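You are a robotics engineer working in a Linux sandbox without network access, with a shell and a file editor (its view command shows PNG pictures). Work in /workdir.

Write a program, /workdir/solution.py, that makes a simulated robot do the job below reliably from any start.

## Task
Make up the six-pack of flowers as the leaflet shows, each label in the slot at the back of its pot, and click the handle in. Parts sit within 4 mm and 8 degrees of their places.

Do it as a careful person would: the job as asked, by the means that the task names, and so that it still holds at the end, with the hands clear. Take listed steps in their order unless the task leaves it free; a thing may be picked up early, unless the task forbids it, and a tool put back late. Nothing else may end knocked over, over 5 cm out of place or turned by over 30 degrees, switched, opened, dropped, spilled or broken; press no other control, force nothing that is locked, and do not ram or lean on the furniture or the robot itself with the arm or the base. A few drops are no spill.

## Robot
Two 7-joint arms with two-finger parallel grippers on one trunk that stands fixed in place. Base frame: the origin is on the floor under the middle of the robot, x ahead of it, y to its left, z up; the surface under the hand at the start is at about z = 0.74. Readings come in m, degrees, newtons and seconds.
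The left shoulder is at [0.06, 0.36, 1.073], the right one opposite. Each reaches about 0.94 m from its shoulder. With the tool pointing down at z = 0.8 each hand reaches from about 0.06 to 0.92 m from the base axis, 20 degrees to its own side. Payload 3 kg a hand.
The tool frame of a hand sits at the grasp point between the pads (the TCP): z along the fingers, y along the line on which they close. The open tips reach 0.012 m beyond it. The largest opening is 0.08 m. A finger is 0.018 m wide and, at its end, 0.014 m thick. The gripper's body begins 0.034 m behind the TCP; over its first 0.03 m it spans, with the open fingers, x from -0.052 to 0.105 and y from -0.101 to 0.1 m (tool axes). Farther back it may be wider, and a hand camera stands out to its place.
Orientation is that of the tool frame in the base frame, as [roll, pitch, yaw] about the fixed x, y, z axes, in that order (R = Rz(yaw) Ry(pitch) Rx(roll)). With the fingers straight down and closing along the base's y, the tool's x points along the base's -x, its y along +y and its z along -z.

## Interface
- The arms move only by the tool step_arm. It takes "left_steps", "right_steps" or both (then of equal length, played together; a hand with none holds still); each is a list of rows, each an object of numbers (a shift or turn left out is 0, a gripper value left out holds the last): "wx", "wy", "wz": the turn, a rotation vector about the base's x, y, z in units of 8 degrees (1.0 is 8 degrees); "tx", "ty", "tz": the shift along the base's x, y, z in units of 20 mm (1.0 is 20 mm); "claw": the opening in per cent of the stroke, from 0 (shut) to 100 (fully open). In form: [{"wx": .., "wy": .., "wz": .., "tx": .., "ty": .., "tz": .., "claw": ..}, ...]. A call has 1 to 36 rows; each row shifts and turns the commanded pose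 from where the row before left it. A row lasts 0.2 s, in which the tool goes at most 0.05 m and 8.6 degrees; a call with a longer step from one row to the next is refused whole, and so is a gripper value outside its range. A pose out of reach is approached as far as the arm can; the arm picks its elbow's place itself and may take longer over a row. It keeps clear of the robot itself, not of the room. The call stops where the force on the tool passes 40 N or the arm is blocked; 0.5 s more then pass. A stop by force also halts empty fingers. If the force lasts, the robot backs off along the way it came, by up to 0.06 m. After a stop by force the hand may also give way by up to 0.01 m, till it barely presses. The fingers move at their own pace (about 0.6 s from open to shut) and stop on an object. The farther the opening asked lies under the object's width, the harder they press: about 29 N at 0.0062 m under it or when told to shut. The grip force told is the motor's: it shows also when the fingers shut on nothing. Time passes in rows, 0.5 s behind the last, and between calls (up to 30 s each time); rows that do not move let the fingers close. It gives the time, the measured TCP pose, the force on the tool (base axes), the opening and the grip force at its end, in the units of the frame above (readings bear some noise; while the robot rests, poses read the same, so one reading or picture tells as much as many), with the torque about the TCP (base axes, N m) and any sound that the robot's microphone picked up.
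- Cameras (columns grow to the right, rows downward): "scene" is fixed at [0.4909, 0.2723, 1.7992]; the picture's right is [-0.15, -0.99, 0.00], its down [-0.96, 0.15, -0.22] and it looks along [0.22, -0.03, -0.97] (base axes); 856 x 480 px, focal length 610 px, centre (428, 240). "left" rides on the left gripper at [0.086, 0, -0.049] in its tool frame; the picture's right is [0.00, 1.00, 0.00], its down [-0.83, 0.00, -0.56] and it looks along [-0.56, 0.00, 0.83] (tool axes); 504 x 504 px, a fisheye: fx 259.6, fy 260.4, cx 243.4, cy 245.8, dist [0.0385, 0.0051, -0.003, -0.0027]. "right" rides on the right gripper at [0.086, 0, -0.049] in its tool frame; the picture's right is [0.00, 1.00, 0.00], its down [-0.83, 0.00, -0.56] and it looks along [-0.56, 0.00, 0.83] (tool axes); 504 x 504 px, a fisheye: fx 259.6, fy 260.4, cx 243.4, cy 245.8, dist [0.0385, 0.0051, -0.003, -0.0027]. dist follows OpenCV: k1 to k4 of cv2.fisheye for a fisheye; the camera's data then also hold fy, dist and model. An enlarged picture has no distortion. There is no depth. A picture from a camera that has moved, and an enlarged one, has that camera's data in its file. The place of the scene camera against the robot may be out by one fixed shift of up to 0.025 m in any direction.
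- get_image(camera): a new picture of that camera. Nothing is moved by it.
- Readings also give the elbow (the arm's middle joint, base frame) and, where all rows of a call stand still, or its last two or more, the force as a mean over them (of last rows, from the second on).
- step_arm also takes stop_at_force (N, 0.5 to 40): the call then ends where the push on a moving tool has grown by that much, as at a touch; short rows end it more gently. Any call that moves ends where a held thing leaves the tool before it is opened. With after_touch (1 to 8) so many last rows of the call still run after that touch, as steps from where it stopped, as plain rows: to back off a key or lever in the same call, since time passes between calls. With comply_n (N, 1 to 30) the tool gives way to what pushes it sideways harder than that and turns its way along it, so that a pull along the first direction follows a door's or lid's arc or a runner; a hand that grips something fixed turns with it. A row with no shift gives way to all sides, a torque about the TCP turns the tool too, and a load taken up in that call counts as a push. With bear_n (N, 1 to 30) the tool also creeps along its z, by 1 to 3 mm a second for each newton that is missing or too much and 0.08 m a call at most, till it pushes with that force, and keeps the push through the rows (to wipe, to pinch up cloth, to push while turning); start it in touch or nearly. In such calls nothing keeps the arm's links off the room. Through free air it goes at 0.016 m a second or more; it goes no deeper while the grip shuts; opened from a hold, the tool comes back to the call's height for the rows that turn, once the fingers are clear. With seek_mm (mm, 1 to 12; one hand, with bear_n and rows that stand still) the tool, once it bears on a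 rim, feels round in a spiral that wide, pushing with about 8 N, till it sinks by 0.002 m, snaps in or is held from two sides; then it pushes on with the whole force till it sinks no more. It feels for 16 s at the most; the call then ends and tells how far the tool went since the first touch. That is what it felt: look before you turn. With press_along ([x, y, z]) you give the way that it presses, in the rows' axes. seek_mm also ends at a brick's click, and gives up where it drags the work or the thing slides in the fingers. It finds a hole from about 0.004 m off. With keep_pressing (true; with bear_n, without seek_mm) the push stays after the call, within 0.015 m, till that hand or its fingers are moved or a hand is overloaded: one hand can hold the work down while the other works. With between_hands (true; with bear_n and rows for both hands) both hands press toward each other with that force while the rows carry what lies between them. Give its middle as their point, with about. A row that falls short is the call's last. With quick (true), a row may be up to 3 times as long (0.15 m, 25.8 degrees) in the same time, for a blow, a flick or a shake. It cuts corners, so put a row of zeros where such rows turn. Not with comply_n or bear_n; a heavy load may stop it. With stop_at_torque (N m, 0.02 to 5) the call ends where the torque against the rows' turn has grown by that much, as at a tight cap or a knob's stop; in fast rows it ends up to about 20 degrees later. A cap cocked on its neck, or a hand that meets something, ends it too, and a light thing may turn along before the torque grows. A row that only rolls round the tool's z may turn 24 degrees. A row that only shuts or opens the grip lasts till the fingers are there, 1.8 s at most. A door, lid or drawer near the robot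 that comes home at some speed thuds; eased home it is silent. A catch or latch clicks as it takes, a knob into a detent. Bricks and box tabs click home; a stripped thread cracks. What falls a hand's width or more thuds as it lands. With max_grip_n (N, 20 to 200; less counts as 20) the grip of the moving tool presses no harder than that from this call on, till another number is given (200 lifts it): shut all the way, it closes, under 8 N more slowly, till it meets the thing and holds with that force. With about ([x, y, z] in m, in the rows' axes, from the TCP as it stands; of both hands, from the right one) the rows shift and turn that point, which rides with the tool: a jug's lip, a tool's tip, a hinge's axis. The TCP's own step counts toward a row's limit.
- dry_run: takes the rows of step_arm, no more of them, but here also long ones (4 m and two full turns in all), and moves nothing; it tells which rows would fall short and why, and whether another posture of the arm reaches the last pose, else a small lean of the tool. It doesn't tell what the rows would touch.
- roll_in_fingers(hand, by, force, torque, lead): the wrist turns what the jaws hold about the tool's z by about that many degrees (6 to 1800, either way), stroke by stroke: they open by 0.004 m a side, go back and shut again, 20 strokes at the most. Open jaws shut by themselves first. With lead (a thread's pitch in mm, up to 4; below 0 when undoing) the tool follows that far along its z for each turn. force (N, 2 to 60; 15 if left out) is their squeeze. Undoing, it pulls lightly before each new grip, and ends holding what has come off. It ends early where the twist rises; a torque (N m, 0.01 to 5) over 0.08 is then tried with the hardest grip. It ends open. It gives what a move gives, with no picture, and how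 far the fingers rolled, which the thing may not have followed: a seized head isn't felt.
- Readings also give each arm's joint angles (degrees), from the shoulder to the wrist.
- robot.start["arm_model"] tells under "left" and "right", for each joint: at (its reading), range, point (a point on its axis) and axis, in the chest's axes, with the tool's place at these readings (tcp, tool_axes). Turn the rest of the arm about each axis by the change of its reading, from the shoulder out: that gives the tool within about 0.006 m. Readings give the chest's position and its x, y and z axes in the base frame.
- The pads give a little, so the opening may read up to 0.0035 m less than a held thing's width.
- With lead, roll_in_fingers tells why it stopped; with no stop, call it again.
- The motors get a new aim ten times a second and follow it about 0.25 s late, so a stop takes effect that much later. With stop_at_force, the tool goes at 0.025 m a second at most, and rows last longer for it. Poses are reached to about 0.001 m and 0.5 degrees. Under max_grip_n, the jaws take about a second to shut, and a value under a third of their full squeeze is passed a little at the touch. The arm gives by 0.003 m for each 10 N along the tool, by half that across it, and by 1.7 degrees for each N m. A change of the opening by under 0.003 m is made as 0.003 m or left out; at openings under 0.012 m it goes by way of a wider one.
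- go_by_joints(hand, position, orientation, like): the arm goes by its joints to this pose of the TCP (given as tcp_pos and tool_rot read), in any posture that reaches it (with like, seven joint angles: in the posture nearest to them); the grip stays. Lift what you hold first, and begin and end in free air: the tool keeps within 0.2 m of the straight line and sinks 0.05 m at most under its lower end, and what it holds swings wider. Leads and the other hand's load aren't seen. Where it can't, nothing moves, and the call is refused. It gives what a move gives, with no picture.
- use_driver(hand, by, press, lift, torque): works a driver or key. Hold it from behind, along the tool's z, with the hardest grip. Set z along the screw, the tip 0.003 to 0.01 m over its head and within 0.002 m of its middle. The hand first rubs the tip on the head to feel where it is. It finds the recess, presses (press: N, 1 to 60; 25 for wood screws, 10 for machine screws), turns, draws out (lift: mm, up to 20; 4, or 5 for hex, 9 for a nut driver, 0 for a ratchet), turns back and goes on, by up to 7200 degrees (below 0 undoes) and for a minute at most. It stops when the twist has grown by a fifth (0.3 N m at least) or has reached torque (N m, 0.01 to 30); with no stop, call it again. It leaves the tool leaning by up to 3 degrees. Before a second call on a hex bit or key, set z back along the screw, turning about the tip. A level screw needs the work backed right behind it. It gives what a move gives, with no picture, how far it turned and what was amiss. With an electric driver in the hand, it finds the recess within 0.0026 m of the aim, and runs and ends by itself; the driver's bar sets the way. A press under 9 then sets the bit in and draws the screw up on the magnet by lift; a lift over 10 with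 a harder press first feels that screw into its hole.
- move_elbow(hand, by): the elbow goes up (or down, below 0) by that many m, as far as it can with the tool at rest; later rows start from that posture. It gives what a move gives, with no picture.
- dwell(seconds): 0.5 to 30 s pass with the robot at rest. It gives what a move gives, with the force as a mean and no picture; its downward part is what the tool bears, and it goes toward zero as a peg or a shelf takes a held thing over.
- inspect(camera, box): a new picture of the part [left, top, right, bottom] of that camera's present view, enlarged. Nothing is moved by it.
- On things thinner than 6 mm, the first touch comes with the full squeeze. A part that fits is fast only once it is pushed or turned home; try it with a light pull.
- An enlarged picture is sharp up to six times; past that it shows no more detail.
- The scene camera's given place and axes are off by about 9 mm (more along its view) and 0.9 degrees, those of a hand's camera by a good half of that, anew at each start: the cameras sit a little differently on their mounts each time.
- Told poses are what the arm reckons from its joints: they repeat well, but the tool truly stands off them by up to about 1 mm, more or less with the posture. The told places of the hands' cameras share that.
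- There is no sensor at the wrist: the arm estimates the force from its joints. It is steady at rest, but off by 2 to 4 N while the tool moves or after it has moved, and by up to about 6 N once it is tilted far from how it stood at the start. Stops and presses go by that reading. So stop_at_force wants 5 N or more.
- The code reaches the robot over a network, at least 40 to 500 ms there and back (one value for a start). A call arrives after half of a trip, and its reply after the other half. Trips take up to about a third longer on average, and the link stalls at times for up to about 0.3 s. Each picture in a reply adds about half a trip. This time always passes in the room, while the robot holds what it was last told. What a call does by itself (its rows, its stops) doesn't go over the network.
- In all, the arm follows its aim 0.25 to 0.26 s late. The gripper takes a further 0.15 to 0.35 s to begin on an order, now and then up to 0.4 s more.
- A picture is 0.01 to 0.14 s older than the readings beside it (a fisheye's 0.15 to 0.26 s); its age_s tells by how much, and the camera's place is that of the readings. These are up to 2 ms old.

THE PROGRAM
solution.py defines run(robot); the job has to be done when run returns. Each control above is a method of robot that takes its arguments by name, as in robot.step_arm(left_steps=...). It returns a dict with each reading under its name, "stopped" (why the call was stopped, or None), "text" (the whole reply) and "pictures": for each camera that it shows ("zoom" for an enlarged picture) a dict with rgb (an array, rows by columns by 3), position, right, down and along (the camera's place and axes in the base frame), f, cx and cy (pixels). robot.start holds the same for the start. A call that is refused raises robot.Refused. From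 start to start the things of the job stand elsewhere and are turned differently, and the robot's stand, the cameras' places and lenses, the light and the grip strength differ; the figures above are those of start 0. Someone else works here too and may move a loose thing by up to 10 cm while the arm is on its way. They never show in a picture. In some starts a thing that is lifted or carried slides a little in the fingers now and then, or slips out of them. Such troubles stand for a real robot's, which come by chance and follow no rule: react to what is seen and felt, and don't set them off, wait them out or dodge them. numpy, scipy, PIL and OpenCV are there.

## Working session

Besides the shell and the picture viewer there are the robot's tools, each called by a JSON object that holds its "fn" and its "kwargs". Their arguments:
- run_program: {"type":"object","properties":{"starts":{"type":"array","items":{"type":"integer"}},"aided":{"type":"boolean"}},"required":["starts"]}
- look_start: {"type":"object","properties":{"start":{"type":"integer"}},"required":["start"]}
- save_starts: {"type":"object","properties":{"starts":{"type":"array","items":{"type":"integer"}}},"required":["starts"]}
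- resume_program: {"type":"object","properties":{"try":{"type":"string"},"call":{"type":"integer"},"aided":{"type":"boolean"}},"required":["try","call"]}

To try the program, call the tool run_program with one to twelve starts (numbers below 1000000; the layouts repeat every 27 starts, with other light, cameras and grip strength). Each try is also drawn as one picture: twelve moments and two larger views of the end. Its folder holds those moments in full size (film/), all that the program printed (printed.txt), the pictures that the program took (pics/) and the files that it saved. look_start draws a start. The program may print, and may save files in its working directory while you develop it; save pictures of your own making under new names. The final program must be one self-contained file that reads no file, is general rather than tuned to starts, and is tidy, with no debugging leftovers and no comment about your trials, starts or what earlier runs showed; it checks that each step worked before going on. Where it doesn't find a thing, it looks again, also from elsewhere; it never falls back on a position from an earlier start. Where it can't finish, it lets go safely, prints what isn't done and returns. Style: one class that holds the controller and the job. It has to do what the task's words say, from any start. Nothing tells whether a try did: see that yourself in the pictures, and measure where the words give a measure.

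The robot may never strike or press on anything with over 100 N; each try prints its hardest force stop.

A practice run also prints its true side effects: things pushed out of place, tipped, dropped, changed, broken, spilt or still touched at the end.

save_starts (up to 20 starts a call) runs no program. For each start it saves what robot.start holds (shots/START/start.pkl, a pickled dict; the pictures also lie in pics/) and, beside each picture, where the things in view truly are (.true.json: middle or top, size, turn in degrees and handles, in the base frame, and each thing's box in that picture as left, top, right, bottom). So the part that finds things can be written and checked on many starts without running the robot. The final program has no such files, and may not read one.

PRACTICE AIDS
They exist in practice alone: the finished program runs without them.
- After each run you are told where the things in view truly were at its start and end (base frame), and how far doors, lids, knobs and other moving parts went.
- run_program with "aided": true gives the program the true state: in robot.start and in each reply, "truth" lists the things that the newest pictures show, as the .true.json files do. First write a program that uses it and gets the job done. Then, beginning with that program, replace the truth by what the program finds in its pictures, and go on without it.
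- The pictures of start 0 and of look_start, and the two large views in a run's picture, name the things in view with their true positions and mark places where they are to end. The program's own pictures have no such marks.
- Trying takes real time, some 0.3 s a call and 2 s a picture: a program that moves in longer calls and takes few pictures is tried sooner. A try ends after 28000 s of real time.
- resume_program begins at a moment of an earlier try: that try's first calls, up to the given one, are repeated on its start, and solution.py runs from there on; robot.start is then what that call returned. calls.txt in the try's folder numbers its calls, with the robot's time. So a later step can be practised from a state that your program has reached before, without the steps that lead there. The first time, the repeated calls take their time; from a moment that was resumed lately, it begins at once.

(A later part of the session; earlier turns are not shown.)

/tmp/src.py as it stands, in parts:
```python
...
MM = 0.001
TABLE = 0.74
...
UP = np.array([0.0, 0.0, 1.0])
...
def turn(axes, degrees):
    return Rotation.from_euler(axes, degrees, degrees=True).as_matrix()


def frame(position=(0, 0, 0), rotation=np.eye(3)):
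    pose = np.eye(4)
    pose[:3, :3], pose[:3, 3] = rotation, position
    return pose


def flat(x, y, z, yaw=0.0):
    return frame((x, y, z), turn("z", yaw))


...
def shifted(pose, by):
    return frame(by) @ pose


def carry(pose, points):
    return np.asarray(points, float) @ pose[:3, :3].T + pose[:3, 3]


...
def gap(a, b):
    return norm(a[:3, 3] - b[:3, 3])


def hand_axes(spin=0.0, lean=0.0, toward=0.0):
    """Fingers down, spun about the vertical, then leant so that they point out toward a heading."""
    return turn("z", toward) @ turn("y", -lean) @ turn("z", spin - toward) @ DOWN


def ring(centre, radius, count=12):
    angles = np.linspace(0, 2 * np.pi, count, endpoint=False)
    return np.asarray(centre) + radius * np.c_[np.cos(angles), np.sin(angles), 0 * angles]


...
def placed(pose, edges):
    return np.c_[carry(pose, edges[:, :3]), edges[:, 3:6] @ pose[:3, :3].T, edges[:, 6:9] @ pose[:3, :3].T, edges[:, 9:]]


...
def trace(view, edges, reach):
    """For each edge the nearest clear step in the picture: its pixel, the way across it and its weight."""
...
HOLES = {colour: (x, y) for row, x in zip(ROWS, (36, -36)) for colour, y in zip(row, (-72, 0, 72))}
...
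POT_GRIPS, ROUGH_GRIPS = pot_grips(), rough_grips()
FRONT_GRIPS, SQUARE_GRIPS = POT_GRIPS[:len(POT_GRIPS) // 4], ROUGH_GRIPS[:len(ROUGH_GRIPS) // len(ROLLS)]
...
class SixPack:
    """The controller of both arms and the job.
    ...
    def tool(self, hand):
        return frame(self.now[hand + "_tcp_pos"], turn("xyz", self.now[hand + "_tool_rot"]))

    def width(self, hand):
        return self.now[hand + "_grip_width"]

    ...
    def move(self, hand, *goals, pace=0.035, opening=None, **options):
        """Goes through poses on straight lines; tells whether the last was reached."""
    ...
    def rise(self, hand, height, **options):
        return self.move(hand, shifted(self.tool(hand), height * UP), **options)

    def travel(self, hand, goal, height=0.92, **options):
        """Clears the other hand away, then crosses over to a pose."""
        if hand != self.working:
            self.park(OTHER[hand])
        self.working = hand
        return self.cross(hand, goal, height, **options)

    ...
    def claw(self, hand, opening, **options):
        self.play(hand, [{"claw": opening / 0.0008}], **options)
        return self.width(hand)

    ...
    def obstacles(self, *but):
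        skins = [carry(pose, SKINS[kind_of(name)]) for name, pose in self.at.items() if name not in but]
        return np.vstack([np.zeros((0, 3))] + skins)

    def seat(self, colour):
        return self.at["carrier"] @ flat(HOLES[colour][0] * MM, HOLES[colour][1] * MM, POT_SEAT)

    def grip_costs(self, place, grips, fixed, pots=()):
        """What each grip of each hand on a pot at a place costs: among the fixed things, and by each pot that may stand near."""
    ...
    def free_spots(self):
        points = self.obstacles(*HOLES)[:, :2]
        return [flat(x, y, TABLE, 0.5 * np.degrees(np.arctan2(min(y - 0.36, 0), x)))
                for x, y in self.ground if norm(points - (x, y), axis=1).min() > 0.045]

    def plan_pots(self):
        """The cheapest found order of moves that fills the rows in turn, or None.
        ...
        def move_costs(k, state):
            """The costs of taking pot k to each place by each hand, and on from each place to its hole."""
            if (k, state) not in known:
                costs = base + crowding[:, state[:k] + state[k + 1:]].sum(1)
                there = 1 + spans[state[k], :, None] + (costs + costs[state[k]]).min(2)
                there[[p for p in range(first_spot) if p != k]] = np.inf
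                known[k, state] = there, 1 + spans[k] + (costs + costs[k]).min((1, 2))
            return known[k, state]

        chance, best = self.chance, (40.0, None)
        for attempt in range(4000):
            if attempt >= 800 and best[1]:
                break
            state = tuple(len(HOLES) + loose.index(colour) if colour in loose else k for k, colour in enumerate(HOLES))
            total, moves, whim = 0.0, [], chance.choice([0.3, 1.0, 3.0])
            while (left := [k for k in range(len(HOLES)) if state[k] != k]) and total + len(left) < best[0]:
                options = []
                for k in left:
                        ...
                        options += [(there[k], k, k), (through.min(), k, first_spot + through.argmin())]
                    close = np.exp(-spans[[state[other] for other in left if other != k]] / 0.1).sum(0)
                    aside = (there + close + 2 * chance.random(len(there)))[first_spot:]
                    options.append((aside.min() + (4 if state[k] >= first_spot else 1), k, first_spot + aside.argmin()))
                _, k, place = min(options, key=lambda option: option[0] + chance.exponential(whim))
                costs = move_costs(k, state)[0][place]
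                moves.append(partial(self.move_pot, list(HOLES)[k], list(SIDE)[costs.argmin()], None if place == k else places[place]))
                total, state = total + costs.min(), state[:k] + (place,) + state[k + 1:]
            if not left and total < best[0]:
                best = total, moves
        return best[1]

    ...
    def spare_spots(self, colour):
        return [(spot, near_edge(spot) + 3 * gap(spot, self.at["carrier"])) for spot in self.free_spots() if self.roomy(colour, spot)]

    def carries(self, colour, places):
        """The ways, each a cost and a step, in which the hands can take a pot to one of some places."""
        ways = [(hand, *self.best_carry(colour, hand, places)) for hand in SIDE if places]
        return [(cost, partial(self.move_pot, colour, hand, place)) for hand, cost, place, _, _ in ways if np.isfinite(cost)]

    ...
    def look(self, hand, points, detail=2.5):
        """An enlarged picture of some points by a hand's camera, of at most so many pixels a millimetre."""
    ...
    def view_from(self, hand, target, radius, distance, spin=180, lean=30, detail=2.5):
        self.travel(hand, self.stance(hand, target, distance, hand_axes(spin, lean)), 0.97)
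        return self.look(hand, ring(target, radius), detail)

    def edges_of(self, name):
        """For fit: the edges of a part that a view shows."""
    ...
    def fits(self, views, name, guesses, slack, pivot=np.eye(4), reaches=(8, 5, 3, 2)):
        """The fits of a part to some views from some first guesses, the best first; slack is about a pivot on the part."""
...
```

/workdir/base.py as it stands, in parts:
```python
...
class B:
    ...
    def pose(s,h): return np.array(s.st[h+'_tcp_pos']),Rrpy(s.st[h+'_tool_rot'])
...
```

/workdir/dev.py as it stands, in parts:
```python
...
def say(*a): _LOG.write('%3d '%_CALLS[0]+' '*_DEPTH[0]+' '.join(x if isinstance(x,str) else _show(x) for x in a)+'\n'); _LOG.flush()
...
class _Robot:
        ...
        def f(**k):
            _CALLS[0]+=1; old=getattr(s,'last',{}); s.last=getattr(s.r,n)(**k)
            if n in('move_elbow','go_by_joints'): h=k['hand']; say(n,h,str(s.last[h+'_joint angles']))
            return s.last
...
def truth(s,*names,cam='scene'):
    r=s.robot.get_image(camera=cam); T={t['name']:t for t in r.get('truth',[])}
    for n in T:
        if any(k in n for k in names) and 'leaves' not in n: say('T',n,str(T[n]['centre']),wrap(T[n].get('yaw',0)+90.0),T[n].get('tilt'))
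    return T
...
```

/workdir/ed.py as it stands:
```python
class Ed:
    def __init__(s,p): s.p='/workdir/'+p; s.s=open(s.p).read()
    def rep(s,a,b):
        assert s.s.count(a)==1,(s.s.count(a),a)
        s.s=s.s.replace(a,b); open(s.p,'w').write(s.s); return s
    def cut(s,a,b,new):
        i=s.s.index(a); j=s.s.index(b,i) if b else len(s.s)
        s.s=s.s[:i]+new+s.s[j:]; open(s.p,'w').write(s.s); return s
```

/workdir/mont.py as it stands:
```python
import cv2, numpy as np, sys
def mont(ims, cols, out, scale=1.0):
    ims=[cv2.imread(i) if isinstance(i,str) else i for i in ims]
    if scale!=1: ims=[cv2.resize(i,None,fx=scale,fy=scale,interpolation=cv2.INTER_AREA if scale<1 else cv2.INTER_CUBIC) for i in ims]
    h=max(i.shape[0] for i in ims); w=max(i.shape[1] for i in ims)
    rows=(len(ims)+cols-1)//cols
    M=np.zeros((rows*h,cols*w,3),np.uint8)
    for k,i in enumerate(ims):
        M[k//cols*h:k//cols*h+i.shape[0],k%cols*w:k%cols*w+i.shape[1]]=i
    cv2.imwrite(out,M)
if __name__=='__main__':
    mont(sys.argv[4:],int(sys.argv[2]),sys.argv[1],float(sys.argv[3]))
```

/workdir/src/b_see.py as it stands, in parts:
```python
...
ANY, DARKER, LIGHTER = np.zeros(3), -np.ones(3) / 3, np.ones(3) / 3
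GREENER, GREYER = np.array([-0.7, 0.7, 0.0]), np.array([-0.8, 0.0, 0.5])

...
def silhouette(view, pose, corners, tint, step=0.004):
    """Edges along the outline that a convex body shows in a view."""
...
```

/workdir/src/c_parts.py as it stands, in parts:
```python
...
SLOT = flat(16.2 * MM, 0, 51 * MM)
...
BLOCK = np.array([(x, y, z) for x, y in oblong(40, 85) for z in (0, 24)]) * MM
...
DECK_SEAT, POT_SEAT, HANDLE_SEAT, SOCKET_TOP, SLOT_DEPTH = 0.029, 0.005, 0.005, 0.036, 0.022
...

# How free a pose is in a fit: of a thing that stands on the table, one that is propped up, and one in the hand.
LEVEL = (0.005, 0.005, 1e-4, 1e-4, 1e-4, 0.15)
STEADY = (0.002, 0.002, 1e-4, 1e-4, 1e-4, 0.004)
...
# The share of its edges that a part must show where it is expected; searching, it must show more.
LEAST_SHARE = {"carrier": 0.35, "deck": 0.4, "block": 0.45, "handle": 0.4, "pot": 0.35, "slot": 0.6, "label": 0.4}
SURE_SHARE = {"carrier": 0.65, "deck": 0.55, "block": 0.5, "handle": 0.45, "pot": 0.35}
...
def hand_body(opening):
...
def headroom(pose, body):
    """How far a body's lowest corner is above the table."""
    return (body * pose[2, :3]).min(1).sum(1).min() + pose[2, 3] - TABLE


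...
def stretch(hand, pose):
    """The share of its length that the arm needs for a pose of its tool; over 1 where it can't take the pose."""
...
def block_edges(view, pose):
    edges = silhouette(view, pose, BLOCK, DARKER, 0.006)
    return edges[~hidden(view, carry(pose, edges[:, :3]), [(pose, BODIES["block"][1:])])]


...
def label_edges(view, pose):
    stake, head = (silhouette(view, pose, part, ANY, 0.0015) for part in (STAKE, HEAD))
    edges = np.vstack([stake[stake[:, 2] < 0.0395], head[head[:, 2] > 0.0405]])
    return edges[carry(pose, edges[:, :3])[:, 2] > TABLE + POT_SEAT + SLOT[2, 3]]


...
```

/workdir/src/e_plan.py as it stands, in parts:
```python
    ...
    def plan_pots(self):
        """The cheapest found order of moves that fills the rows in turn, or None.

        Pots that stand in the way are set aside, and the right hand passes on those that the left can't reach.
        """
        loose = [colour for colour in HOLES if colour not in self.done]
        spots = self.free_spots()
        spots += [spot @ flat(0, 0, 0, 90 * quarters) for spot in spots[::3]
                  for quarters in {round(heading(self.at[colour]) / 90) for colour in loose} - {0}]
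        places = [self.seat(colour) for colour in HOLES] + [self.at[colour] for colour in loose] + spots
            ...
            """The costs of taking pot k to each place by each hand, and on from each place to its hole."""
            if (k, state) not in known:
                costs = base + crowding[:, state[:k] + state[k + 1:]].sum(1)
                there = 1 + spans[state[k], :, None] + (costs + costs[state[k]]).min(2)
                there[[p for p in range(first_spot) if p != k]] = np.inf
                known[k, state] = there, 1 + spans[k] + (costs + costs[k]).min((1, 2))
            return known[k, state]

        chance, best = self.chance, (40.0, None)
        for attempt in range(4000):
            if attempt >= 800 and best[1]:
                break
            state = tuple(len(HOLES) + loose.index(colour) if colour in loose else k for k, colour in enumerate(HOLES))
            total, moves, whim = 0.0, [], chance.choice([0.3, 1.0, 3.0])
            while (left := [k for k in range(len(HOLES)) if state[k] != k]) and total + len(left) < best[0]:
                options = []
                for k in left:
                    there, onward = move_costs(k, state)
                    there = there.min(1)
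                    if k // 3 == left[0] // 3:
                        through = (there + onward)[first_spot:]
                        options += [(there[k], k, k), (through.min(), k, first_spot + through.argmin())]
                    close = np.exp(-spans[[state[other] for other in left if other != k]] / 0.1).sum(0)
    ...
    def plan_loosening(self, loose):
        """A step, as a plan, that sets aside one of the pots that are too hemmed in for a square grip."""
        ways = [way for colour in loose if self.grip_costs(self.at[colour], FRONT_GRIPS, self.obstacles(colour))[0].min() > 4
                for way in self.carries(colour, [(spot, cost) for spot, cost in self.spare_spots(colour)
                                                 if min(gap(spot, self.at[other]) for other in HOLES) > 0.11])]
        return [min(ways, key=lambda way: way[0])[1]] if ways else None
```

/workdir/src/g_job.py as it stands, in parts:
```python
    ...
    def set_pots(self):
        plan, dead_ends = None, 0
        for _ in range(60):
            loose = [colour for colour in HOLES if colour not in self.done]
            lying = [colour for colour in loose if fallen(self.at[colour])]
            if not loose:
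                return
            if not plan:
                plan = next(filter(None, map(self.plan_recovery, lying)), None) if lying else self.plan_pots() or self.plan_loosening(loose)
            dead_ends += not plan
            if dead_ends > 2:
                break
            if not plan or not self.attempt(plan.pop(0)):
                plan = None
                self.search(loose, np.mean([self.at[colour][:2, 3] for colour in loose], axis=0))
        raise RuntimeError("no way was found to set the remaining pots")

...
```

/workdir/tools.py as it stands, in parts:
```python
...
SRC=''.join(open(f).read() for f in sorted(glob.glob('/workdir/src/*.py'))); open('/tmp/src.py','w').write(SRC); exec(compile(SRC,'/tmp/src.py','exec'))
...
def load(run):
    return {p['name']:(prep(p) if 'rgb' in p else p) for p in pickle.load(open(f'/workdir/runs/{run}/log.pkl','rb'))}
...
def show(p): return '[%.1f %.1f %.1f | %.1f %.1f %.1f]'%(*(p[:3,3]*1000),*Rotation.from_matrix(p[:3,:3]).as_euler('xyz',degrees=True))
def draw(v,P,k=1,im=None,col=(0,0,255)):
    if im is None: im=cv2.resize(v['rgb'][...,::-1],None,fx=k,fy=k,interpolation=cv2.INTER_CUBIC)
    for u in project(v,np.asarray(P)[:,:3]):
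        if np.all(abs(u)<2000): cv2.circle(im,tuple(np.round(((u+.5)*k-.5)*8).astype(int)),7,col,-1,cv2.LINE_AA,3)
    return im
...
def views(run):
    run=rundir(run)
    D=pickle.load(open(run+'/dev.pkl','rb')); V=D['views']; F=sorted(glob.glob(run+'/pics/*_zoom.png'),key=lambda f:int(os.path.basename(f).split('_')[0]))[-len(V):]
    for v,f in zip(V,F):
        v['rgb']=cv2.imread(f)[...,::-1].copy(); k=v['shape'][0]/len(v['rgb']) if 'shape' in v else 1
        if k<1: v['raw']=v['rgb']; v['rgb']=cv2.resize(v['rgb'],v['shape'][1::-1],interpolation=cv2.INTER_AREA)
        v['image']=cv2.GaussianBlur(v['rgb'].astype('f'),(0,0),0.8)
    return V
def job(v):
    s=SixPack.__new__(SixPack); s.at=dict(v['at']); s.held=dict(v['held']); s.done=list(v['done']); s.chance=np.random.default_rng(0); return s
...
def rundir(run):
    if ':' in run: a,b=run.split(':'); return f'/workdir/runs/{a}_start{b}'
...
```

View /workdir/v/a.png

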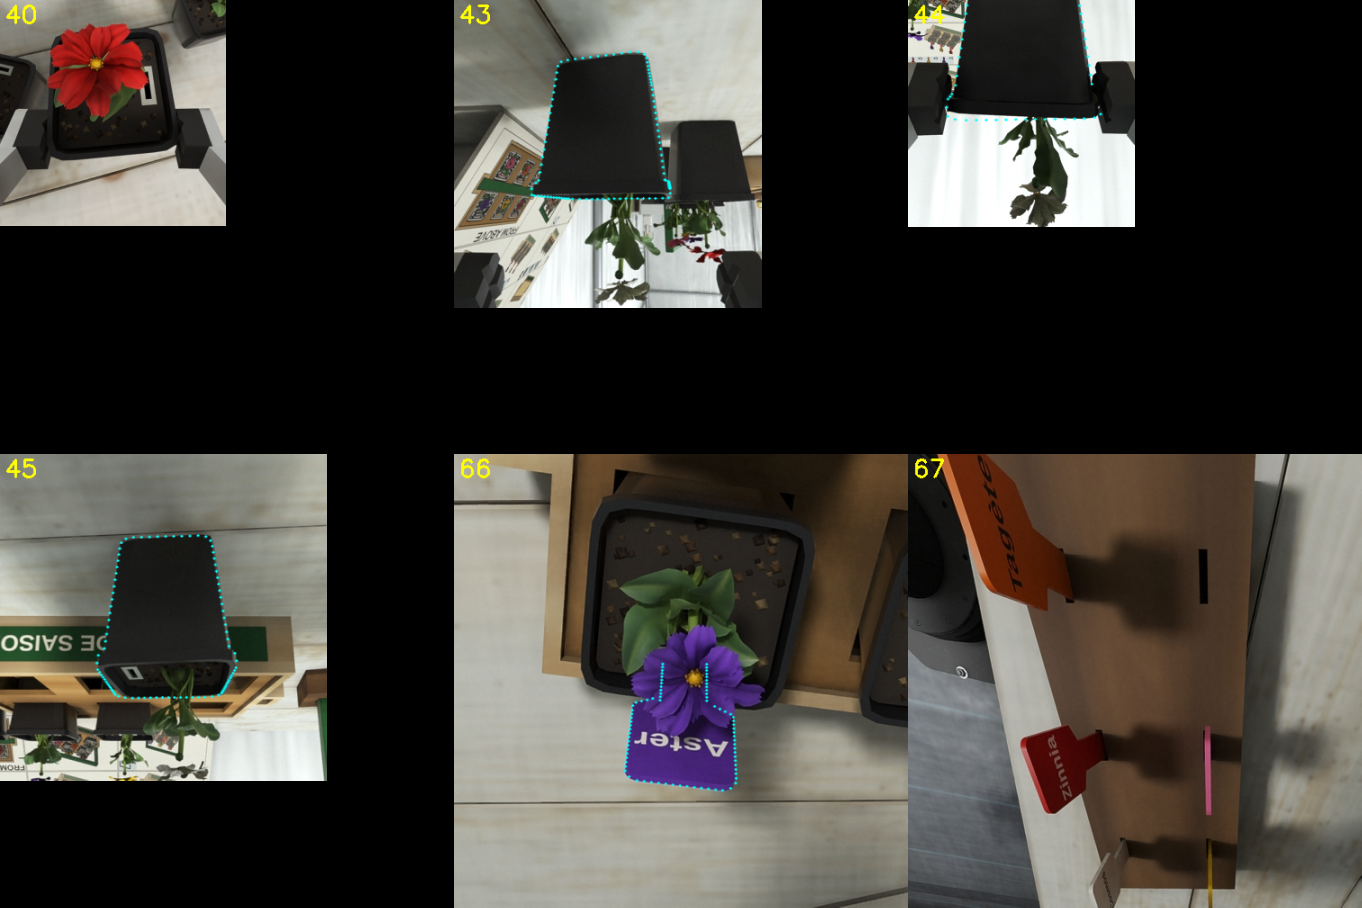

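```bash
cd /workdir && grep "plan_pots" runs/036_start85/trace.txt | head -n 1 | cut -c1-600; cat > t34.py <<'E'
from tools import *
r='036:85'; D=pickle.load(open(rundir(r)+'/dev.pkl','rb')); s=SixPack.__new__(SixPack); s.__dict__.update(D['state'])
s.at=dict(D['views'][42]['at'])
for k,v in s.at.items(): print(k,show(v))
print(len(s.ground),len(s.free_spots()))
for c in HOLES:
    print(c,'take',s.grip_costs(s.at[c],POT_GRIPS,s.obstacles(*HOLES))[0].min(1),s.grip_costs(s.at[c],POT_GRIPS,s.obstacles(c))[0].min(1),'seat',s.grip_costs(s.seat(c),FRONT_GRIPS,s.obstacles(*HOLES))[0].min(1))
for sp in s.free_spots():
    c=s.grip_costs(sp,FRONT_GRIPS,s.obstacles(*HOLES))[0].min(1)
    if np.isfinite(c).all(): print(show(sp),c)
t=time.time(); print(s.plan_pots(),time.time()-t)
E
python3 t34.py
```

```text
 43 plan_pots -> ((purple left None) (orange left [760.3 397.3 740.0|0.0 0.0 0.0]) (yellow left None) (red right [760.3 -2.7 740.0|0.0 0.0 -12.8]) (red left None) (orange left None) (pink left None) (white right [820.3 -42.7 740.0|0.0 0.0 -13.1]))
carrier [791.0 196.9 740.0 | 0.0 0.0 -3.6]
handle stand [828.8 499.3 745.0 | -0.0 -0.0 11.7]
handle [828.8 499.3 745.0 | -0.0 -0.0 11.7]
block [619.5 -10.8 740.0 | 0.0 0.0 0.1]
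pink [845.3 39.4 740.0 | 0.0 0.0 -21.6]
white [874.9 -136.6 740.0 | 0.0 0.0 1.3]
empty deck [628.1 484.8 756.2 | 0.1 0.0 3.7]
deck [791.5 197.0 769.5 | 0.1 -0.0 -3.4]
purple [822.5 122.8 745.0 | 0.0 0.0 -3.6]
orange [760.3 398.5 740.0 | 0.0 0.0 -0.3]
yellow [826.9 194.7 745.0 | 0.0 0.0 -3.6]
red [822.7 -42.1 740.0 | 0.0 0.0 -10.9]
161 69
purple take [0.121 2.403] [1.383 3.49 ] seat [0.121 2.403]
yellow take [0.12  inf] [0.328   inf] seat [0.12  inf]
red take [0.017 0.011] [0.143 0.136] seat [0.12  inf]
pink take [0.339 2.758] [inf inf] seat [0.117 0.117]
orange take [0.002   inf] [0.002   inf] seat [0.117 1.136]
white take [  inf 0.006] [inf inf] seat [0.117   inf]
[850.3 -82.7 740.0 | 0.0 0.0 -13.8] [0.877 0.012]
[850.3 -42.7 740.0 | 0.0 0.0 -12.7] [0.103 0.012]
[850.3 -2.7 740.0 | 0.0 0.0 -11.6] [0.014 0.013]
[820.3 -162.7 740.0 | 0.0 0.0 -16.3] [13.462  0.002]
[820.3 -122.7 740.0 | 0.0 0.0 -15.2] [0.756 0.004]
[820.3 -82.7 740.0 | 0.0 0.0 -14.2] [0.016 0.009]
[820.3 -42.7 740.0 | 0.0 0.0 -13.1] [0.016 0.009]
[820.3 -2.7 740.0 | 0.0 0.0 -11.9] [0.016 0.01 ]
[790.3 -162.7 740.0 | 0.0 0.0 -16.7] [0.58  0.002]
[790.3 -122.7 740.0 | 0.0 0.0 -15.7] [0.015 0.003]
[790.3 -82.7 740.0 | 0.0 0.0 -14.6] [0.015 0.006]
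[790.3 -42.7 740.0 | 0.0 0.0 -13.5] [0.015 0.006]
[790.3 -2.7 740.0 | 0.0 0.0 -12.3] [0.014 0.007]
[760.3 -162.7 740.0 | 0.0 0.0 -17.3] [0.005 0.002]
[760.3 -122.7 740.0 | 0.0 0.0 -16.2] [0.007 0.002]
[760.3 -82.7 740.0 | 0.0 0.0 -15.1] [0.006 0.003]
[760.3 -42.7 740.0 | 0.0 0.0 -14.0] [0.006 0.003]
[760.3 -2.7 740.0 | 0.0 0.0 -12.8] [0.006 0.003]
[730.3 -162.7 740.0 | 0.0 0.0 -17.8] [0.002 0.002]
[730.3 -122.7 740.0 | 0.0 0.0 -16.7] [0.372 0.371]
[730.3 -82.7 740.0 | 0.0 0.0 -15.6] [0.584 0.584]
[730.3 -42.7 740.0 | 0.0 0.0 -14.4] [0.581 0.581]
[730.3 -2.7 740.0 | 0.0 0.0 -13.2] [0.583 0.583]
[730.3 37.3 740.0 | 0.0 0.0 -11.9] [0.584 0.584]
[700.3 -282.7 740.0 | 0.0 0.0 -21.3] [0.882 0.002]
[700.3 -162.7 740.0 | 0.0 0.0 -18.4] [0.002 0.002]
[700.3 -122.7 740.0 | 0.0 0.0 -17.3] [0.148 0.147]
[670.3 -282.7 740.0 | 0.0 0.0 -21.9] [0.062 0.002]
[670.3 -242.7 740.0 | 0.0 0.0 -21.0] [0.002 0.002]
[670.3 -202.7 740.0 | 0.0 0.0 -20.0] [0.044 0.044]
[670.3 -162.7 740.0 | 0.0 0.0 -19.0] [0.591 0.591]
[670.3 197.3 740.0 | 0.0 0.0 -6.8] [0.002 0.002]
[670.3 237.3 740.0 | 0.0 0.0 -5.2] [0.002 0.016]
[670.3 277.3 740.0 | 0.0 0.0 -3.5] [0.002 1.359]
[640.3 -242.7 740.0 | 0.0 0.0 -21.6] [0.002 0.002]
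[640.3 -202.7 740.0 | 0.0 0.0 -20.7] [0.008 0.008]
[640.3 -162.7 740.0 | 0.0 0.0 -19.6] [0.225 0.225]
[640.3 157.3 740.0 | 0.0 0.0 -8.8] [0.076 0.076]
[640.3 197.3 740.0 | 0.0 0.0 -7.1] [0.002 0.002]
[640.3 237.3 740.0 | 0.0 0.0 -5.4] [0.002 0.002]
[640.3 277.3 740.0 | 0.0 0.0 -3.7] [0.002 0.225]
[610.3 -242.7 740.0 | 0.0 0.0 -22.3] [0.002 0.002]
[610.3 -202.7 740.0 | 0.0 0.0 -21.3] [0.057 0.057]
[610.3 -162.7 740.0 | 0.0 0.0 -20.3] [0.568 0.568]
[610.3 157.3 740.0 | 0.0 0.0 -9.2] [0.002 0.002]
[610.3 197.3 740.0 | 0.0 0.0 -7.5] [0.002 0.002]
[610.3 237.3 740.0 | 0.0 0.0 -5.7] [0.002 0.002]
[610.3 277.3 740.0 | 0.0 0.0 -3.9] [0.002 0.002]
[610.3 317.3 740.0 | 0.0 0.0 -2.0] [0.002 1.196]
[580.3 -242.7 740.0 | 0.0 0.0 -23.0] [0.002 0.002]
[580.3 -202.7 740.0 | 0.0 0.0 -22.1] [0.002 0.002]
[580.3 -162.7 740.0 | 0.0 0.0 -21.0] [0.036 0.036]
[580.3 317.3 740.0 | 0.0 0.0 -2.1] [0.002 0.122]
None 8.812132596969604
```

```bash
cd /workdir && cat > t35.py <<'E'
from tools import *
exec(compile(SRC.replace("        chance, best = self.chance","        globals().update(locals())\n        chance, best = self.chance").replace("            if not left and total < best[0]:","            if attempt<4: print(total,[(m.args[0],m.args[1],m.args[2] is None or show(m.args[2])) for m in moves])\n            if not left and total < best[0]:"),'x','exec'))
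r='036:85'; D=pickle.load(open(rundir(r)+'/dev.pkl','rb')); s=SixPack.__new__(SixPack); s.__dict__.update(D['state'])
s.at=dict(D['views'][42]['at'])
s.plan_pots()
state=(0,1,6,7,8,9)
for k in range(2,6):
    there,onward=move_costs(k,state); print(list(HOLES)[k],there[k],there[first_spot:].min(0))
print(base[2,0].round(1)[:40]); print(base[6,0].round(1)[:40])
for o in (0,1,7,8,9): print(o,crowding[2,o,0,:40].min(),crowding[6,o,:,:40].min(1))
E
python3 t35.py
```

```text
inf [('red', 'left', True), ('orange', 'left', True), ('white', 'right', '[790.3 -42.7 740.0 | 0.0 0.0 -13.5]'), ('white', 'right', '[700.3 -162.7 740.0 | 0.0 0.0 -18.4]'), ('white', 'left', True), ('pink', 'left', True)]
inf [('red', 'left', True), ('orange', 'left', True), ('white', 'right', '[700.3 -162.7 740.0 | 0.0 0.0 -18.4]'), ('white', 'left', True), ('pink', 'left', True)]
inf [('red', 'left', True), ('orange', 'left', True), ('white', 'right', '[790.3 -122.7 740.0 | 0.0 0.0 -15.7]'), ('white', 'left', True), ('pink', 'left', True)]
inf [('red', 'left', True), ('orange', 'left', True), ('white', 'right', '[820.3 -162.7 740.0 | 0.0 0.0 -16.3]'), ('white', 'right', '[760.3 -42.7 740.0 | 0.0 0.0 -14.0]'), ('white', 'left', True), ('pink', 'left', True)]
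red [1.58  inf] [1.2   1.185]
pink [inf inf] [inf inf]
orange [1.321   inf] [1.008   inf]
white [inf inf] [inf inf]
[0.5 0.6 0.5 0.6 0.7 0.2 0.3 0.4 0.5 0.5 0.1 0.2 0.4 0.4 0.6 0.2 0.2 0.4 0.4 0.7 0.2 0.2 0.4 0.5 0.9 0.2 0.3 0.5 0.5 1.  0.3 0.4 0.6 0.7 1.2 inf inf inf inf inf]
[0.4 0.6 0.5 0.6 0.6 0.1 0.3 0.3 0.4 0.4 0.  0.2 0.3 0.4 0.5 0.2 0.3 0.4 0.5 0.8 1.5 1.1 1.6 1.3 1.8 5.5 3.6 4.6 3.2 2.6 2.5 1.9 1.6 1.4 1.5 1.3 1.3 1.3 1.3 1.5]
0 0.0 [0.002 0.002]
1 0.0 [0. 0.]
7 0.0 [0.005 0.005]
8 0.0 [0. 0.]
9 0.0 [0.002 0.002]
```

```bash
cd /workdir && cat > t36.py <<'E'
from tools import *
r='036:85'; D=pickle.load(open(rundir(r)+'/dev.pkl','rb')); s=SixPack.__new__(SixPack); s.__dict__.update(D['state'])
s.at=dict(D['views'][42]['at'])
for gone in ((),('red',),('red','orange','white')):
    for c in gone: s.at[c]=s.seat(c)
    c=s.grip_costs(s.at['pink'],ROUGH_GRIPS,s.obstacles('pink'))[0]
    for h in (0,1):
        g=c[h].argmin(); print(gone,h,c[h].min().round(1),np.isfinite(c[h]).sum(),show(ROUGH_GRIPS[g][0]))
    print([(round(c,1),m.args[1],show(m.args[2])) for c,m in s.carries('pink',s.spare_spots('pink'))])
E
python3 t36.py
```

```text
() 0 inf 0 [-4.0 0.0 53.0 | 180.0 30.0 180.0]
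() 1 inf 0 [-4.0 0.0 53.0 | 180.0 30.0 180.0]
[]
('red',) 0 4.9 48 [-17.3 -10.0 53.0 | -180.0 -65.0 30.0]
('red',) 1 1.1 76 [-0.0 -20.0 53.0 | 180.0 45.0 -90.0]
[(np.float64(6.7), 'left', '[850.3 -42.7 740.0 | 0.0 0.0 -12.7]'), (np.float64(3.0), 'right', '[670.3 237.3 740.0 | 0.0 0.0 -5.2]')]
('red', 'orange', 'white') 0 4.9 48 [-17.3 -10.0 53.0 | -180.0 -65.0 30.0]
('red', 'orange', 'white') 1 1.1 80 [-0.0 -20.0 53.0 | 180.0 45.0 -90.0]
[(np.float64(6.7), 'left', '[850.3 -42.7 740.0 | 0.0 0.0 -12.7]'), (np.float64(3.0), 'right', '[670.3 237.3 740.0 | 0.0 0.0 -5.2]')]
```

```bash
cd /workdir && python3 - <<'E'
from ed import Ed
e=Ed('src/e_plan.py')
e.rep('''"""The cheapest found order of moves that fills the rows in turn, or None.''','''"""The cheapest found order of moves that fills the rows in turn, as far as that goes.''')
e.rep('''        chance, best = self.chance, (40.0, None)
        for attempt in range(4000):
            if attempt >= 800 and best[1]:
                break
''','''        chance, best, stuck = self.chance, (PLAN_LIMIT * len(loose), None), set(loose)
        for attempt in range(4000):
            if attempt >= 800 and best[0] < PLAN_LIMIT:
                break
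''')
e.rep("and total + len(left) < best[0]:","and total + len(left) < min(best[0], PLAN_LIMIT):")
e.rep('''            if not left and total < best[0]:
                best = total, moves
        return best[1]
''','''                if total < PLAN_LIMIT:
                    stuck.discard(list(HOLES)[k])
                if place == k and (score := total + PLAN_LIMIT * (len(left) - 1)) < best[0]:
                    best = score, moves[:]
        return self.plan_loosening(stuck) or best[1] or self.plan_loosening(loose)
''')
Ed('src/g_job.py').rep(" else self.plan_pots() or self.plan_loosening(loose)"," else self.plan_pots()")
Ed('src/c_parts.py').rep("\n# How free a pose is in a fit","PLAN_LIMIT = 40.0  # the most that a plan for the pots may cost, counted in moves\n\n# How free a pose is in a fit")
E
cat > t34.py <<'E'
from tools import *
r='036:85'; D=pickle.load(open(rundir(r)+'/dev.pkl','rb')); s=SixPack.__new__(SixPack); s.__dict__.update(D['state'])
s.at=dict(D['views'][42]['at'])
for _ in range(3):
    t=time.time(); plan=s.plan_pots(); print([(m.args[0],m.args[1],m.args[2] is None or show(m.args[2])) for m in plan],time.time()-t)
    for m in plan:
        c,h,p=m.args; s.at[c]=s.seat(c) if p is None else p
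        if p is None: s.done.append(c)
    if len(s.done)==7: break
E
python3 t34.py; cat > t37.py <<'E'
from tools import *
import re
for d in sorted(glob.glob('runs/03[26]*')):
    print(d[5:],re.findall(r'match v\d+ block .* (\S+)\n',open(d+'/trace.txt').read()))
V=views('036:87'); ims=[]
for i in (62,67):
    v=V[i]; s=job(v); P=s.at['block']; E=s.edges_of('block')(v,P); found,ac,w=trace(v,placed(P,E),3)
    im=draw(v,carry(P,E[w>.5][:,:3]),1,col=(0,255,0)); ims.append(draw(v,carry(P,E[w<=.5][:,:3]),1,im))
mont(ims,2,'v/a.png',1)
E
python3 t37.py
```

```text
[('red', 'left', True), ('white', 'right', '[790.3 -42.7 740.0 | 0.0 0.0 -13.5]'), ('orange', 'left', True), ('white', 'left', True)] 8.84586238861084
[('pink', 'right', '[640.3 197.3 740.0 | 0.0 0.0 -7.1]')] 7.524070978164673
[('pink', 'left', True)] 6.4614417552948
032_start70 ['1.00']
032_start71 ['0.97', '0.80', '0.84', '1.00', '0.85', '0.87', '0.82', '1.00']
032_start72 ['0.84', '0.83', '0.59', '0.66', '0.83', '0.49', '0.81', '1.00']
032_start73 ['0.98']
032_start74 ['0.77', '0.90', '0.78', '0.78', '0.89', '0.86', '0.86', '0.77']
032_start75 ['0.83', '0.93', '0.83', '0.95', '0.87', '0.78', '0.86', '0.97']
032_start76 ['0.82', '0.83', '0.64', '0.46', '0.82', '0.58', '0.84', '1.00']
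032_start77 ['0.87', '0.92', '0.65', '0.70', '0.85', '0.65', '0.80', '0.77']
032_start78 ['0.89', '1.00', '0.80', '0.59', '0.74', '0.55', '0.86', '1.00']
032_start79 ['0.91']
036_start80 ['0.90', '0.82', '0.86', '0.74', '0.91', '0.87', '0.85', '0.81']
036_start81 ['1.00', '1.00', '0.71', '0.61', '0.96', '0.70', '0.86', '1.00']
036_start82 ['1.00', '1.00', '0.75', '0.68', '0.87', '0.76', '0.82', '0.80']
036_start83 ['1.00', '0.95', '0.64', '0.53', '0.87', '0.55', '0.86', '1.00', '1.00']
036_start84 ['0.83', '0.98', '0.84', '1.00', '0.86', '0.89', '0.80', '1.00']
036_start85 ['1.00']
036_start86 ['0.84', '0.98', '0.61', '0.91', '0.89', '0.76', '0.81', '0.83']
036_start87 ['0.97', '0.84', '0.63', '0.44', '0.94', '0.44', '0.97', '0.43', '0.97', '0.44', '0.97', '0.43', '0.95', '0.46', '0.89', '0.59', '0.89', '1.00']
036_start88 ['0.95', '0.86', '0.79', '0.60', '0.77', '0.63', '0.86', '1.00']
036_start89 ['1.00', '1.00', '0.71', '0.61', '0.91', '0.67', '0.86', '1.00']
```

View /workdir/v/a.png

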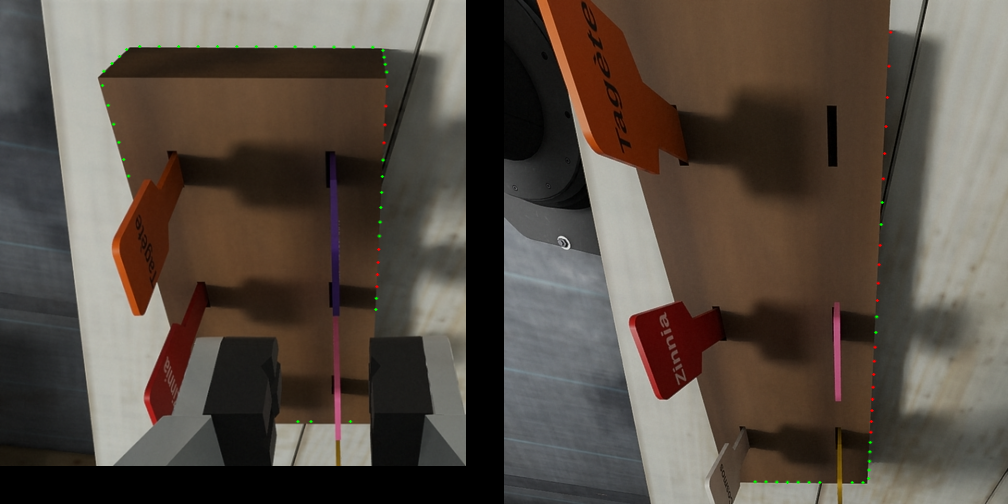

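```bash
cd /workdir && python3 - <<'E'
from ed import Ed
Ed('src/b_see.py').rep("GREENER, GREYER = np.array([-0.7, 0.7, 0.0]), np.array([-0.8, 0.0, 0.5])","GREENER, GREYER, BROWNER = np.array([(-0.7, 0.7, 0.0), (-0.8, 0.0, 0.5), (0.4, -0.3, -0.7)])")
Ed('src/c_parts.py').rep("silhouette(view, pose, BLOCK, DARKER, 0.006)","silhouette(view, pose, BLOCK, BROWNER, 0.006)")
E
cat > t37.py <<'E'
from tools import *
import re
for r in ('036:87','032:76','032:72','036:83','036:80','032:74'):
    V=views(r); out=[]
    for m in re.finditer(r'match v(\d+) block (?:None|\[(\S+) (\S+) .*?\]) (\S+)\n',open(rundir(r)+'/trace.txt').read()):
        v=V[int(m[1])]; s=job(v)
        if 'block' not in s.at: continue
        P,c=s.fits([v],'block',[s.at['block']],LEVEL)[0]; out.append('%s>%.2f(%.1f)'%(m[4],c,1000*gap(P,s.at['block'])))
    print(r,' '.join(out[:9]))
E
python3 t37.py; python3 - <<'E'
import json,glob
for t in json.load(open(sorted(glob.glob('/workdir/shots/0/pics/*scene.true.json')+glob.glob('/workdir/start0/pics/*scene.true.json'))[0])):
    if isinstance(t,dict) and any(k in t['name'] for k in('red label','handle','deck','block','rest')): print({k:v for k,v in t.items() if k!='box'})
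E
```

```text
036:87 0.84>0.89(3.4) 0.63>0.71(0.4) 0.44>0.56(0.7) 0.94>0.94(3.0) 0.44>0.62(1.8) 0.97>0.97(0.4) 0.43>0.58(1.8) 0.97>0.98(0.8) 0.44>0.57(2.2)
032:76 0.83>0.83(4.5) 0.64>0.73(0.2) 0.46>0.60(0.2) 0.82>0.82(0.4) 0.58>0.79(0.2) 0.84>0.88(0.5) 1.00>1.00(1.2)
032:72 0.83>0.83(1.4) 0.59>0.65(0.7) 0.66>0.92(1.0) 0.83>0.83(1.2) 0.49>0.65(0.4) 0.81>0.79(0.4) 1.00>1.00(0.7)
036:83 0.95>0.98(0.1) 0.64>0.80(0.7) 0.53>0.91(1.0) 0.87>0.87(1.2) 0.55>0.70(0.7) 0.86>0.86(0.5) 1.00>1.00(1.0) 1.00>1.00(0.2)
036:80 0.82>0.83(1.0) 0.86>0.86(0.2) 0.74>0.77(0.4) 0.91>0.91(0.5) 0.87>0.87(0.3) 0.85>0.85(0.5) 0.81>0.81(0.7)
032:74 0.90>0.90(1.9) 0.78>0.94(0.5) 0.78>0.78(0.4) 0.89>0.91(0.7) 0.86>0.86(0.1) 0.86>0.86(0.4) 0.77>0.77(1.3)
```

```bash
cd /workdir && sed -i 's/LEAST_SHARE = {"carrier": 0.35, "deck": 0.4, "block": 0.45/LEAST_SHARE = {"carrier": 0.35, "deck": 0.4, "block": 0.4/' src/c_parts.py; cat mkres.py; python3 - <<'E'
from tools import *
V=views('036:83')
for v in V[93:97]:
    print(v['n'],v['call'],[{k:x for k,x in t.items() if k not in('box',)} for t in v['truth'] if t['name']=='white label'])
print([t for t in V[2]['truth'] if 'flower' not in t['name'] and 'label' not in t['name']]+[t for t in V[5]['truth'] if 'flower' not in t['name'] and 'label' not in t['name']])
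E
grep -n "read_labels" runs/036_start8[13]/trace.txt; sed -n '285,296p' runs/036_start83/calls.txt | cut -c1-200
```

```text
# usage: mkres.py run experiment.py  -> solution.py that restores the state saved by that run
import sys,pickle,base64,zlib,subprocess
D=pickle.load(open(f'/workdir/runs/{sys.argv[1]}/dev.pkl','rb')); st=D['state']
if len(sys.argv)>3:
    v=D['views'][int(sys.argv[3])]; st.update(at=v['at'],held=v['held'],done=v['done'],working=v['hand'])
blob=base64.b64encode(zlib.compress(pickle.dumps(st))).decode()
open('/tmp/res.py','w').write(open(sys.argv[2]).read()+f'''
_STATE="{blob}"
_run=run
def run(robot):
    import base64,zlib
    pics={{h:robot.get_image(camera=h)['pictures'][h] for h in SIDE}}
    r=robot.step_arm(left_steps=[{{}}]); robot.start={{**robot.start,**r,'pictures':pics}}
    init=SixPack.__init__
    def new(s,rb):
        init(s,rb); st=pickle.loads(zlib.decompress(base64.b64decode(_STATE))); st.pop('aim',0); s.__dict__.update(st)
    SixPack.__init__=new
    _run(robot)
''')
subprocess.run(['/workdir/mk.sh','/tmp/res.py'])
93 285 [{'name': 'white label', 'centre': [0.618, -0.089, 0.78], 'size': [0.024, 0.002, 0.07], 'yaw': -86.0, 'tilt': 2, 'foot_top_z': [0.745, 0.815]}]
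94 287 [{'name': 'white label', 'centre': [0.618, -0.089, 0.78], 'size': [0.024, 0.002, 0.07], 'yaw': -86.0, 'tilt': 2, 'foot_top_z': [0.745, 0.815]}]
95 295 [{'name': 'white label', 'centre': [0.74, 0.031, 0.741], 'size': [0.024, 0.002, 0.07], 'yaw': -43.0, 'tilt': 90, 'foot_top_z': [0.74, 0.742]}]
96 301 [{'name': 'white label', 'centre': [0.74, 0.031, 0.741], 'size': [0.024, 0.002, 0.07], 'yaw': -43.0, 'tilt': 90, 'foot_top_z': [0.74, 0.742]}]
[{'name': 'plant carrier', 'centre': [0.746, 0.203, 0.758], 'size': [0.254, 0.15, 0.036], 'yaw': -88.0, 'tilt': 0, 'foot_top_z': [0.74, 0.776]}, {'name': 'pot deck', 'centre': [0.727, 0.504, 0.758], 'size': [0.21, 0.138, 0.004], 'yaw': -96.0, 'tilt': 0, 'foot_top_z': [0.756, 0.76]}, {'name': 'carrier handle', 'centre': [0.876, 0.46, 0.819], 'size': [0.242, 0.018, 0.149], 'yaw': -88.0, 'tilt': 0, 'foot_top_z': [0.745, 0.894]}, {'name': 'handle block', 'centre': [0.876, 0.46, 0.751], 'size': [0.27, 0.06, 0.023], 'yaw': -88.0, 'tilt': 0, 'foot_top_z': [0.74, 0.763]}, {'name': 'plant carrier', 'centre': [0.746, 0.203, 0.758], 'size': [0.254, 0.15, 0.036], 'yaw': -88.0, 'tilt': 0, 'foot_top_z': [0.74, 0.776]}, {'name': 'pot deck', 'centre': [0.727, 0.504, 0.758], 'size': [0.21, 0.138, 0.004], 'yaw': -96.0, 'tilt': 0, 'foot_top_z': [0.756, 0.76]}, {'name': 'carrier handle', 'centre': [0.876, 0.46, 0.819], 'size': [0.242, 0.018, 0.149], 'yaw': -88.0, 'tilt': 0, 'foot_top_z': [0.745, 0.894]}, {'name': 'deck rest', 'centre': [0.727, 0.504, 0.748], 'size': [0.2, 0.12, 0.016], 'yaw': -96.0, 'tilt': 0, 'foot_top_z': [0.74, 0.756]}]
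runs/036_start81/trace.txt:193:183 > read_labels
runs/036_start83/trace.txt:219:203 > read_labels
285 569.8 s inspect
286 574.7 s step_arm
287 574.8 s inspect
288 576.1 s step_arm
289 577.6 s step_arm
290 578.9 s step_arm
291 580.5 s step_arm
292 583.0 s step_arm
293 584.4 s step_arm
294 587.4 s step_arm
295 587.5 s inspect
296 588.8 s step_arm
```

View /workdir/runs/036_start83/film.png

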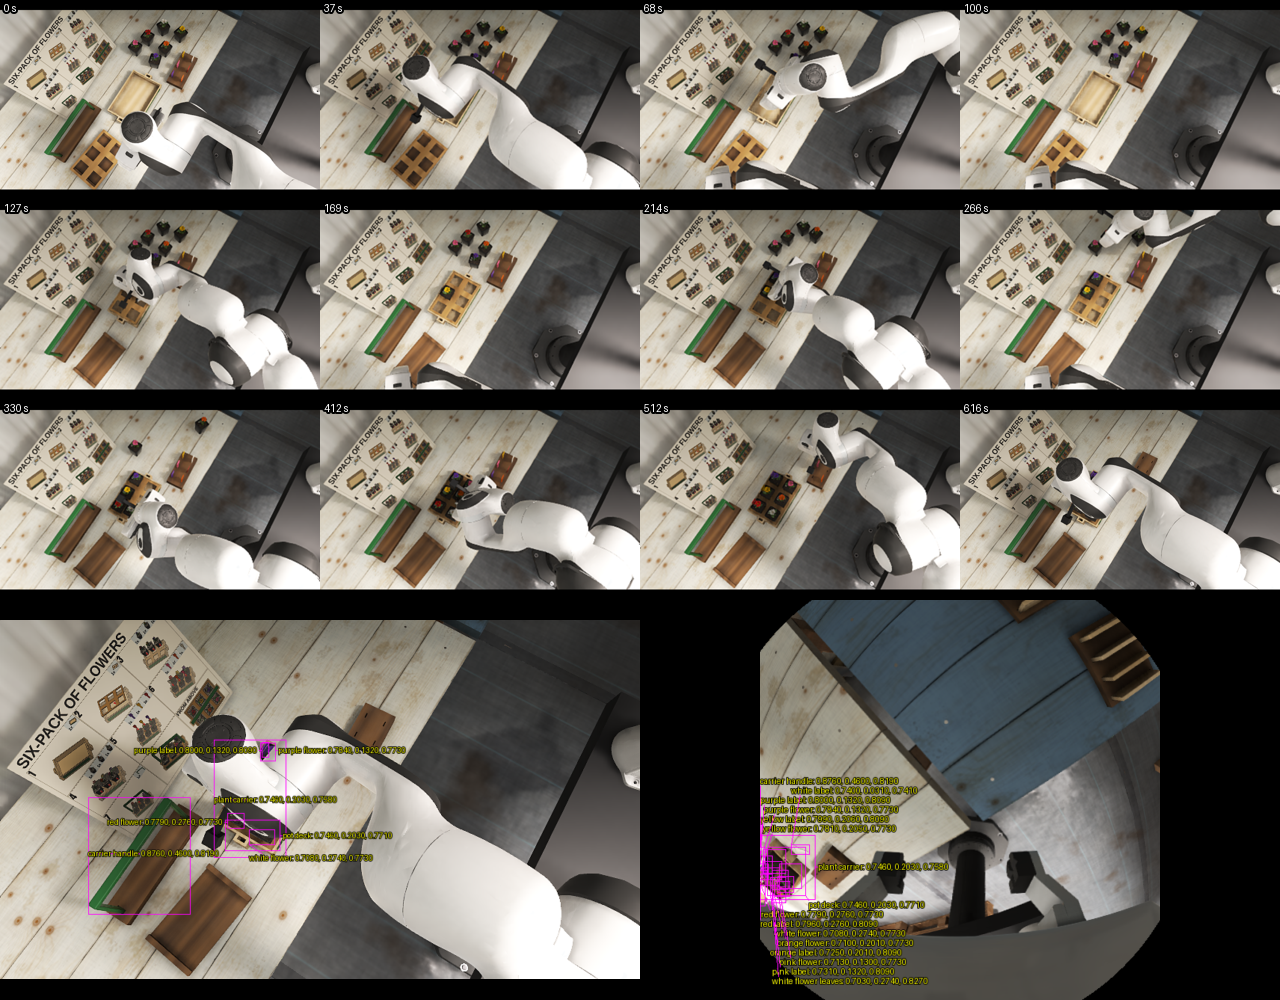

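```bash
cd /workdir && cat > ex1.py <<'E'
FLAT_LABEL=frame((-0.035,0,0.0008),turn('y',90))
def experiment(s):
    s.at.pop('white label',None)
    for lean,along in ((0,55),(30,55),(45,55)):
        T=truth(s,'white label',cam='left'); c=np.array(T['white label']['centre']) if 'white label' in T else np.array((.74,.031,.741))
        v=s.view_from('left',c,0.06,0.22,180,0,4)
        F=s.fits([v],'white label',[flat(c[0],c[1],TABLE,y)@FLAT_LABEL for y in range(0,360,10)],LEVEL,inv(FLAT_LABEL))
        L=F[0][0]; say('label',L,F[0][1],F[1][1])
        base=L@inv(FLAT_LABEL)
        for spin in (180,0):
            g=base@frame(((along-35)*MM,0,0),hand_axes(spin,lean,180))
            g=shifted(g,(-headroom(g,hand_body(.034))+0.0)*UP)
            g=shifted(g,-(carry(g,(0,0,.012))-carry(base,((along-35)*MM,0,0)))*(1,1,0))
            if stretch('left',g)<1: break
        say('grip',g,stretch('left',g),spin)
        s.travel('left',shifted(g,.03*UP),opening=.034)
        s.move('left',shifted(g,-.006*UP),stop_at_force=5)
        say('touch',s.tool('left'),np.array(s.now['left_force']))
        s.claw('left',0,max_grip_n=20)
        s.look('left',ring(c,.05),5)
        s.rise('left',.03,pace=.005)
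        say('w',s.width('left')); truth(s,'white label',cam='left')
        s.look('left',ring(c,.05),5)
        s.rise('left',-.029,pace=.005,stop_at_force=5)
        s.claw('left',.04); s.rise('left',.05)
E
python3 - <<'E'
from ed import Ed
Ed('src/c_parts.py').rep('''    return edges[carry(pose, edges[:, :3])[:, 2] > TABLE + POT_SEAT + SLOT[2, 3]]''','''    return edges if pose[2, 2] < 0.95 else edges[carry(pose, edges[:, :3])[:, 2] > TABLE + POT_SEAT + SLOT[2, 3]]''')
E
python3 mkres.py 036_start83 ex1.py 95
```

```text
(no output)
```

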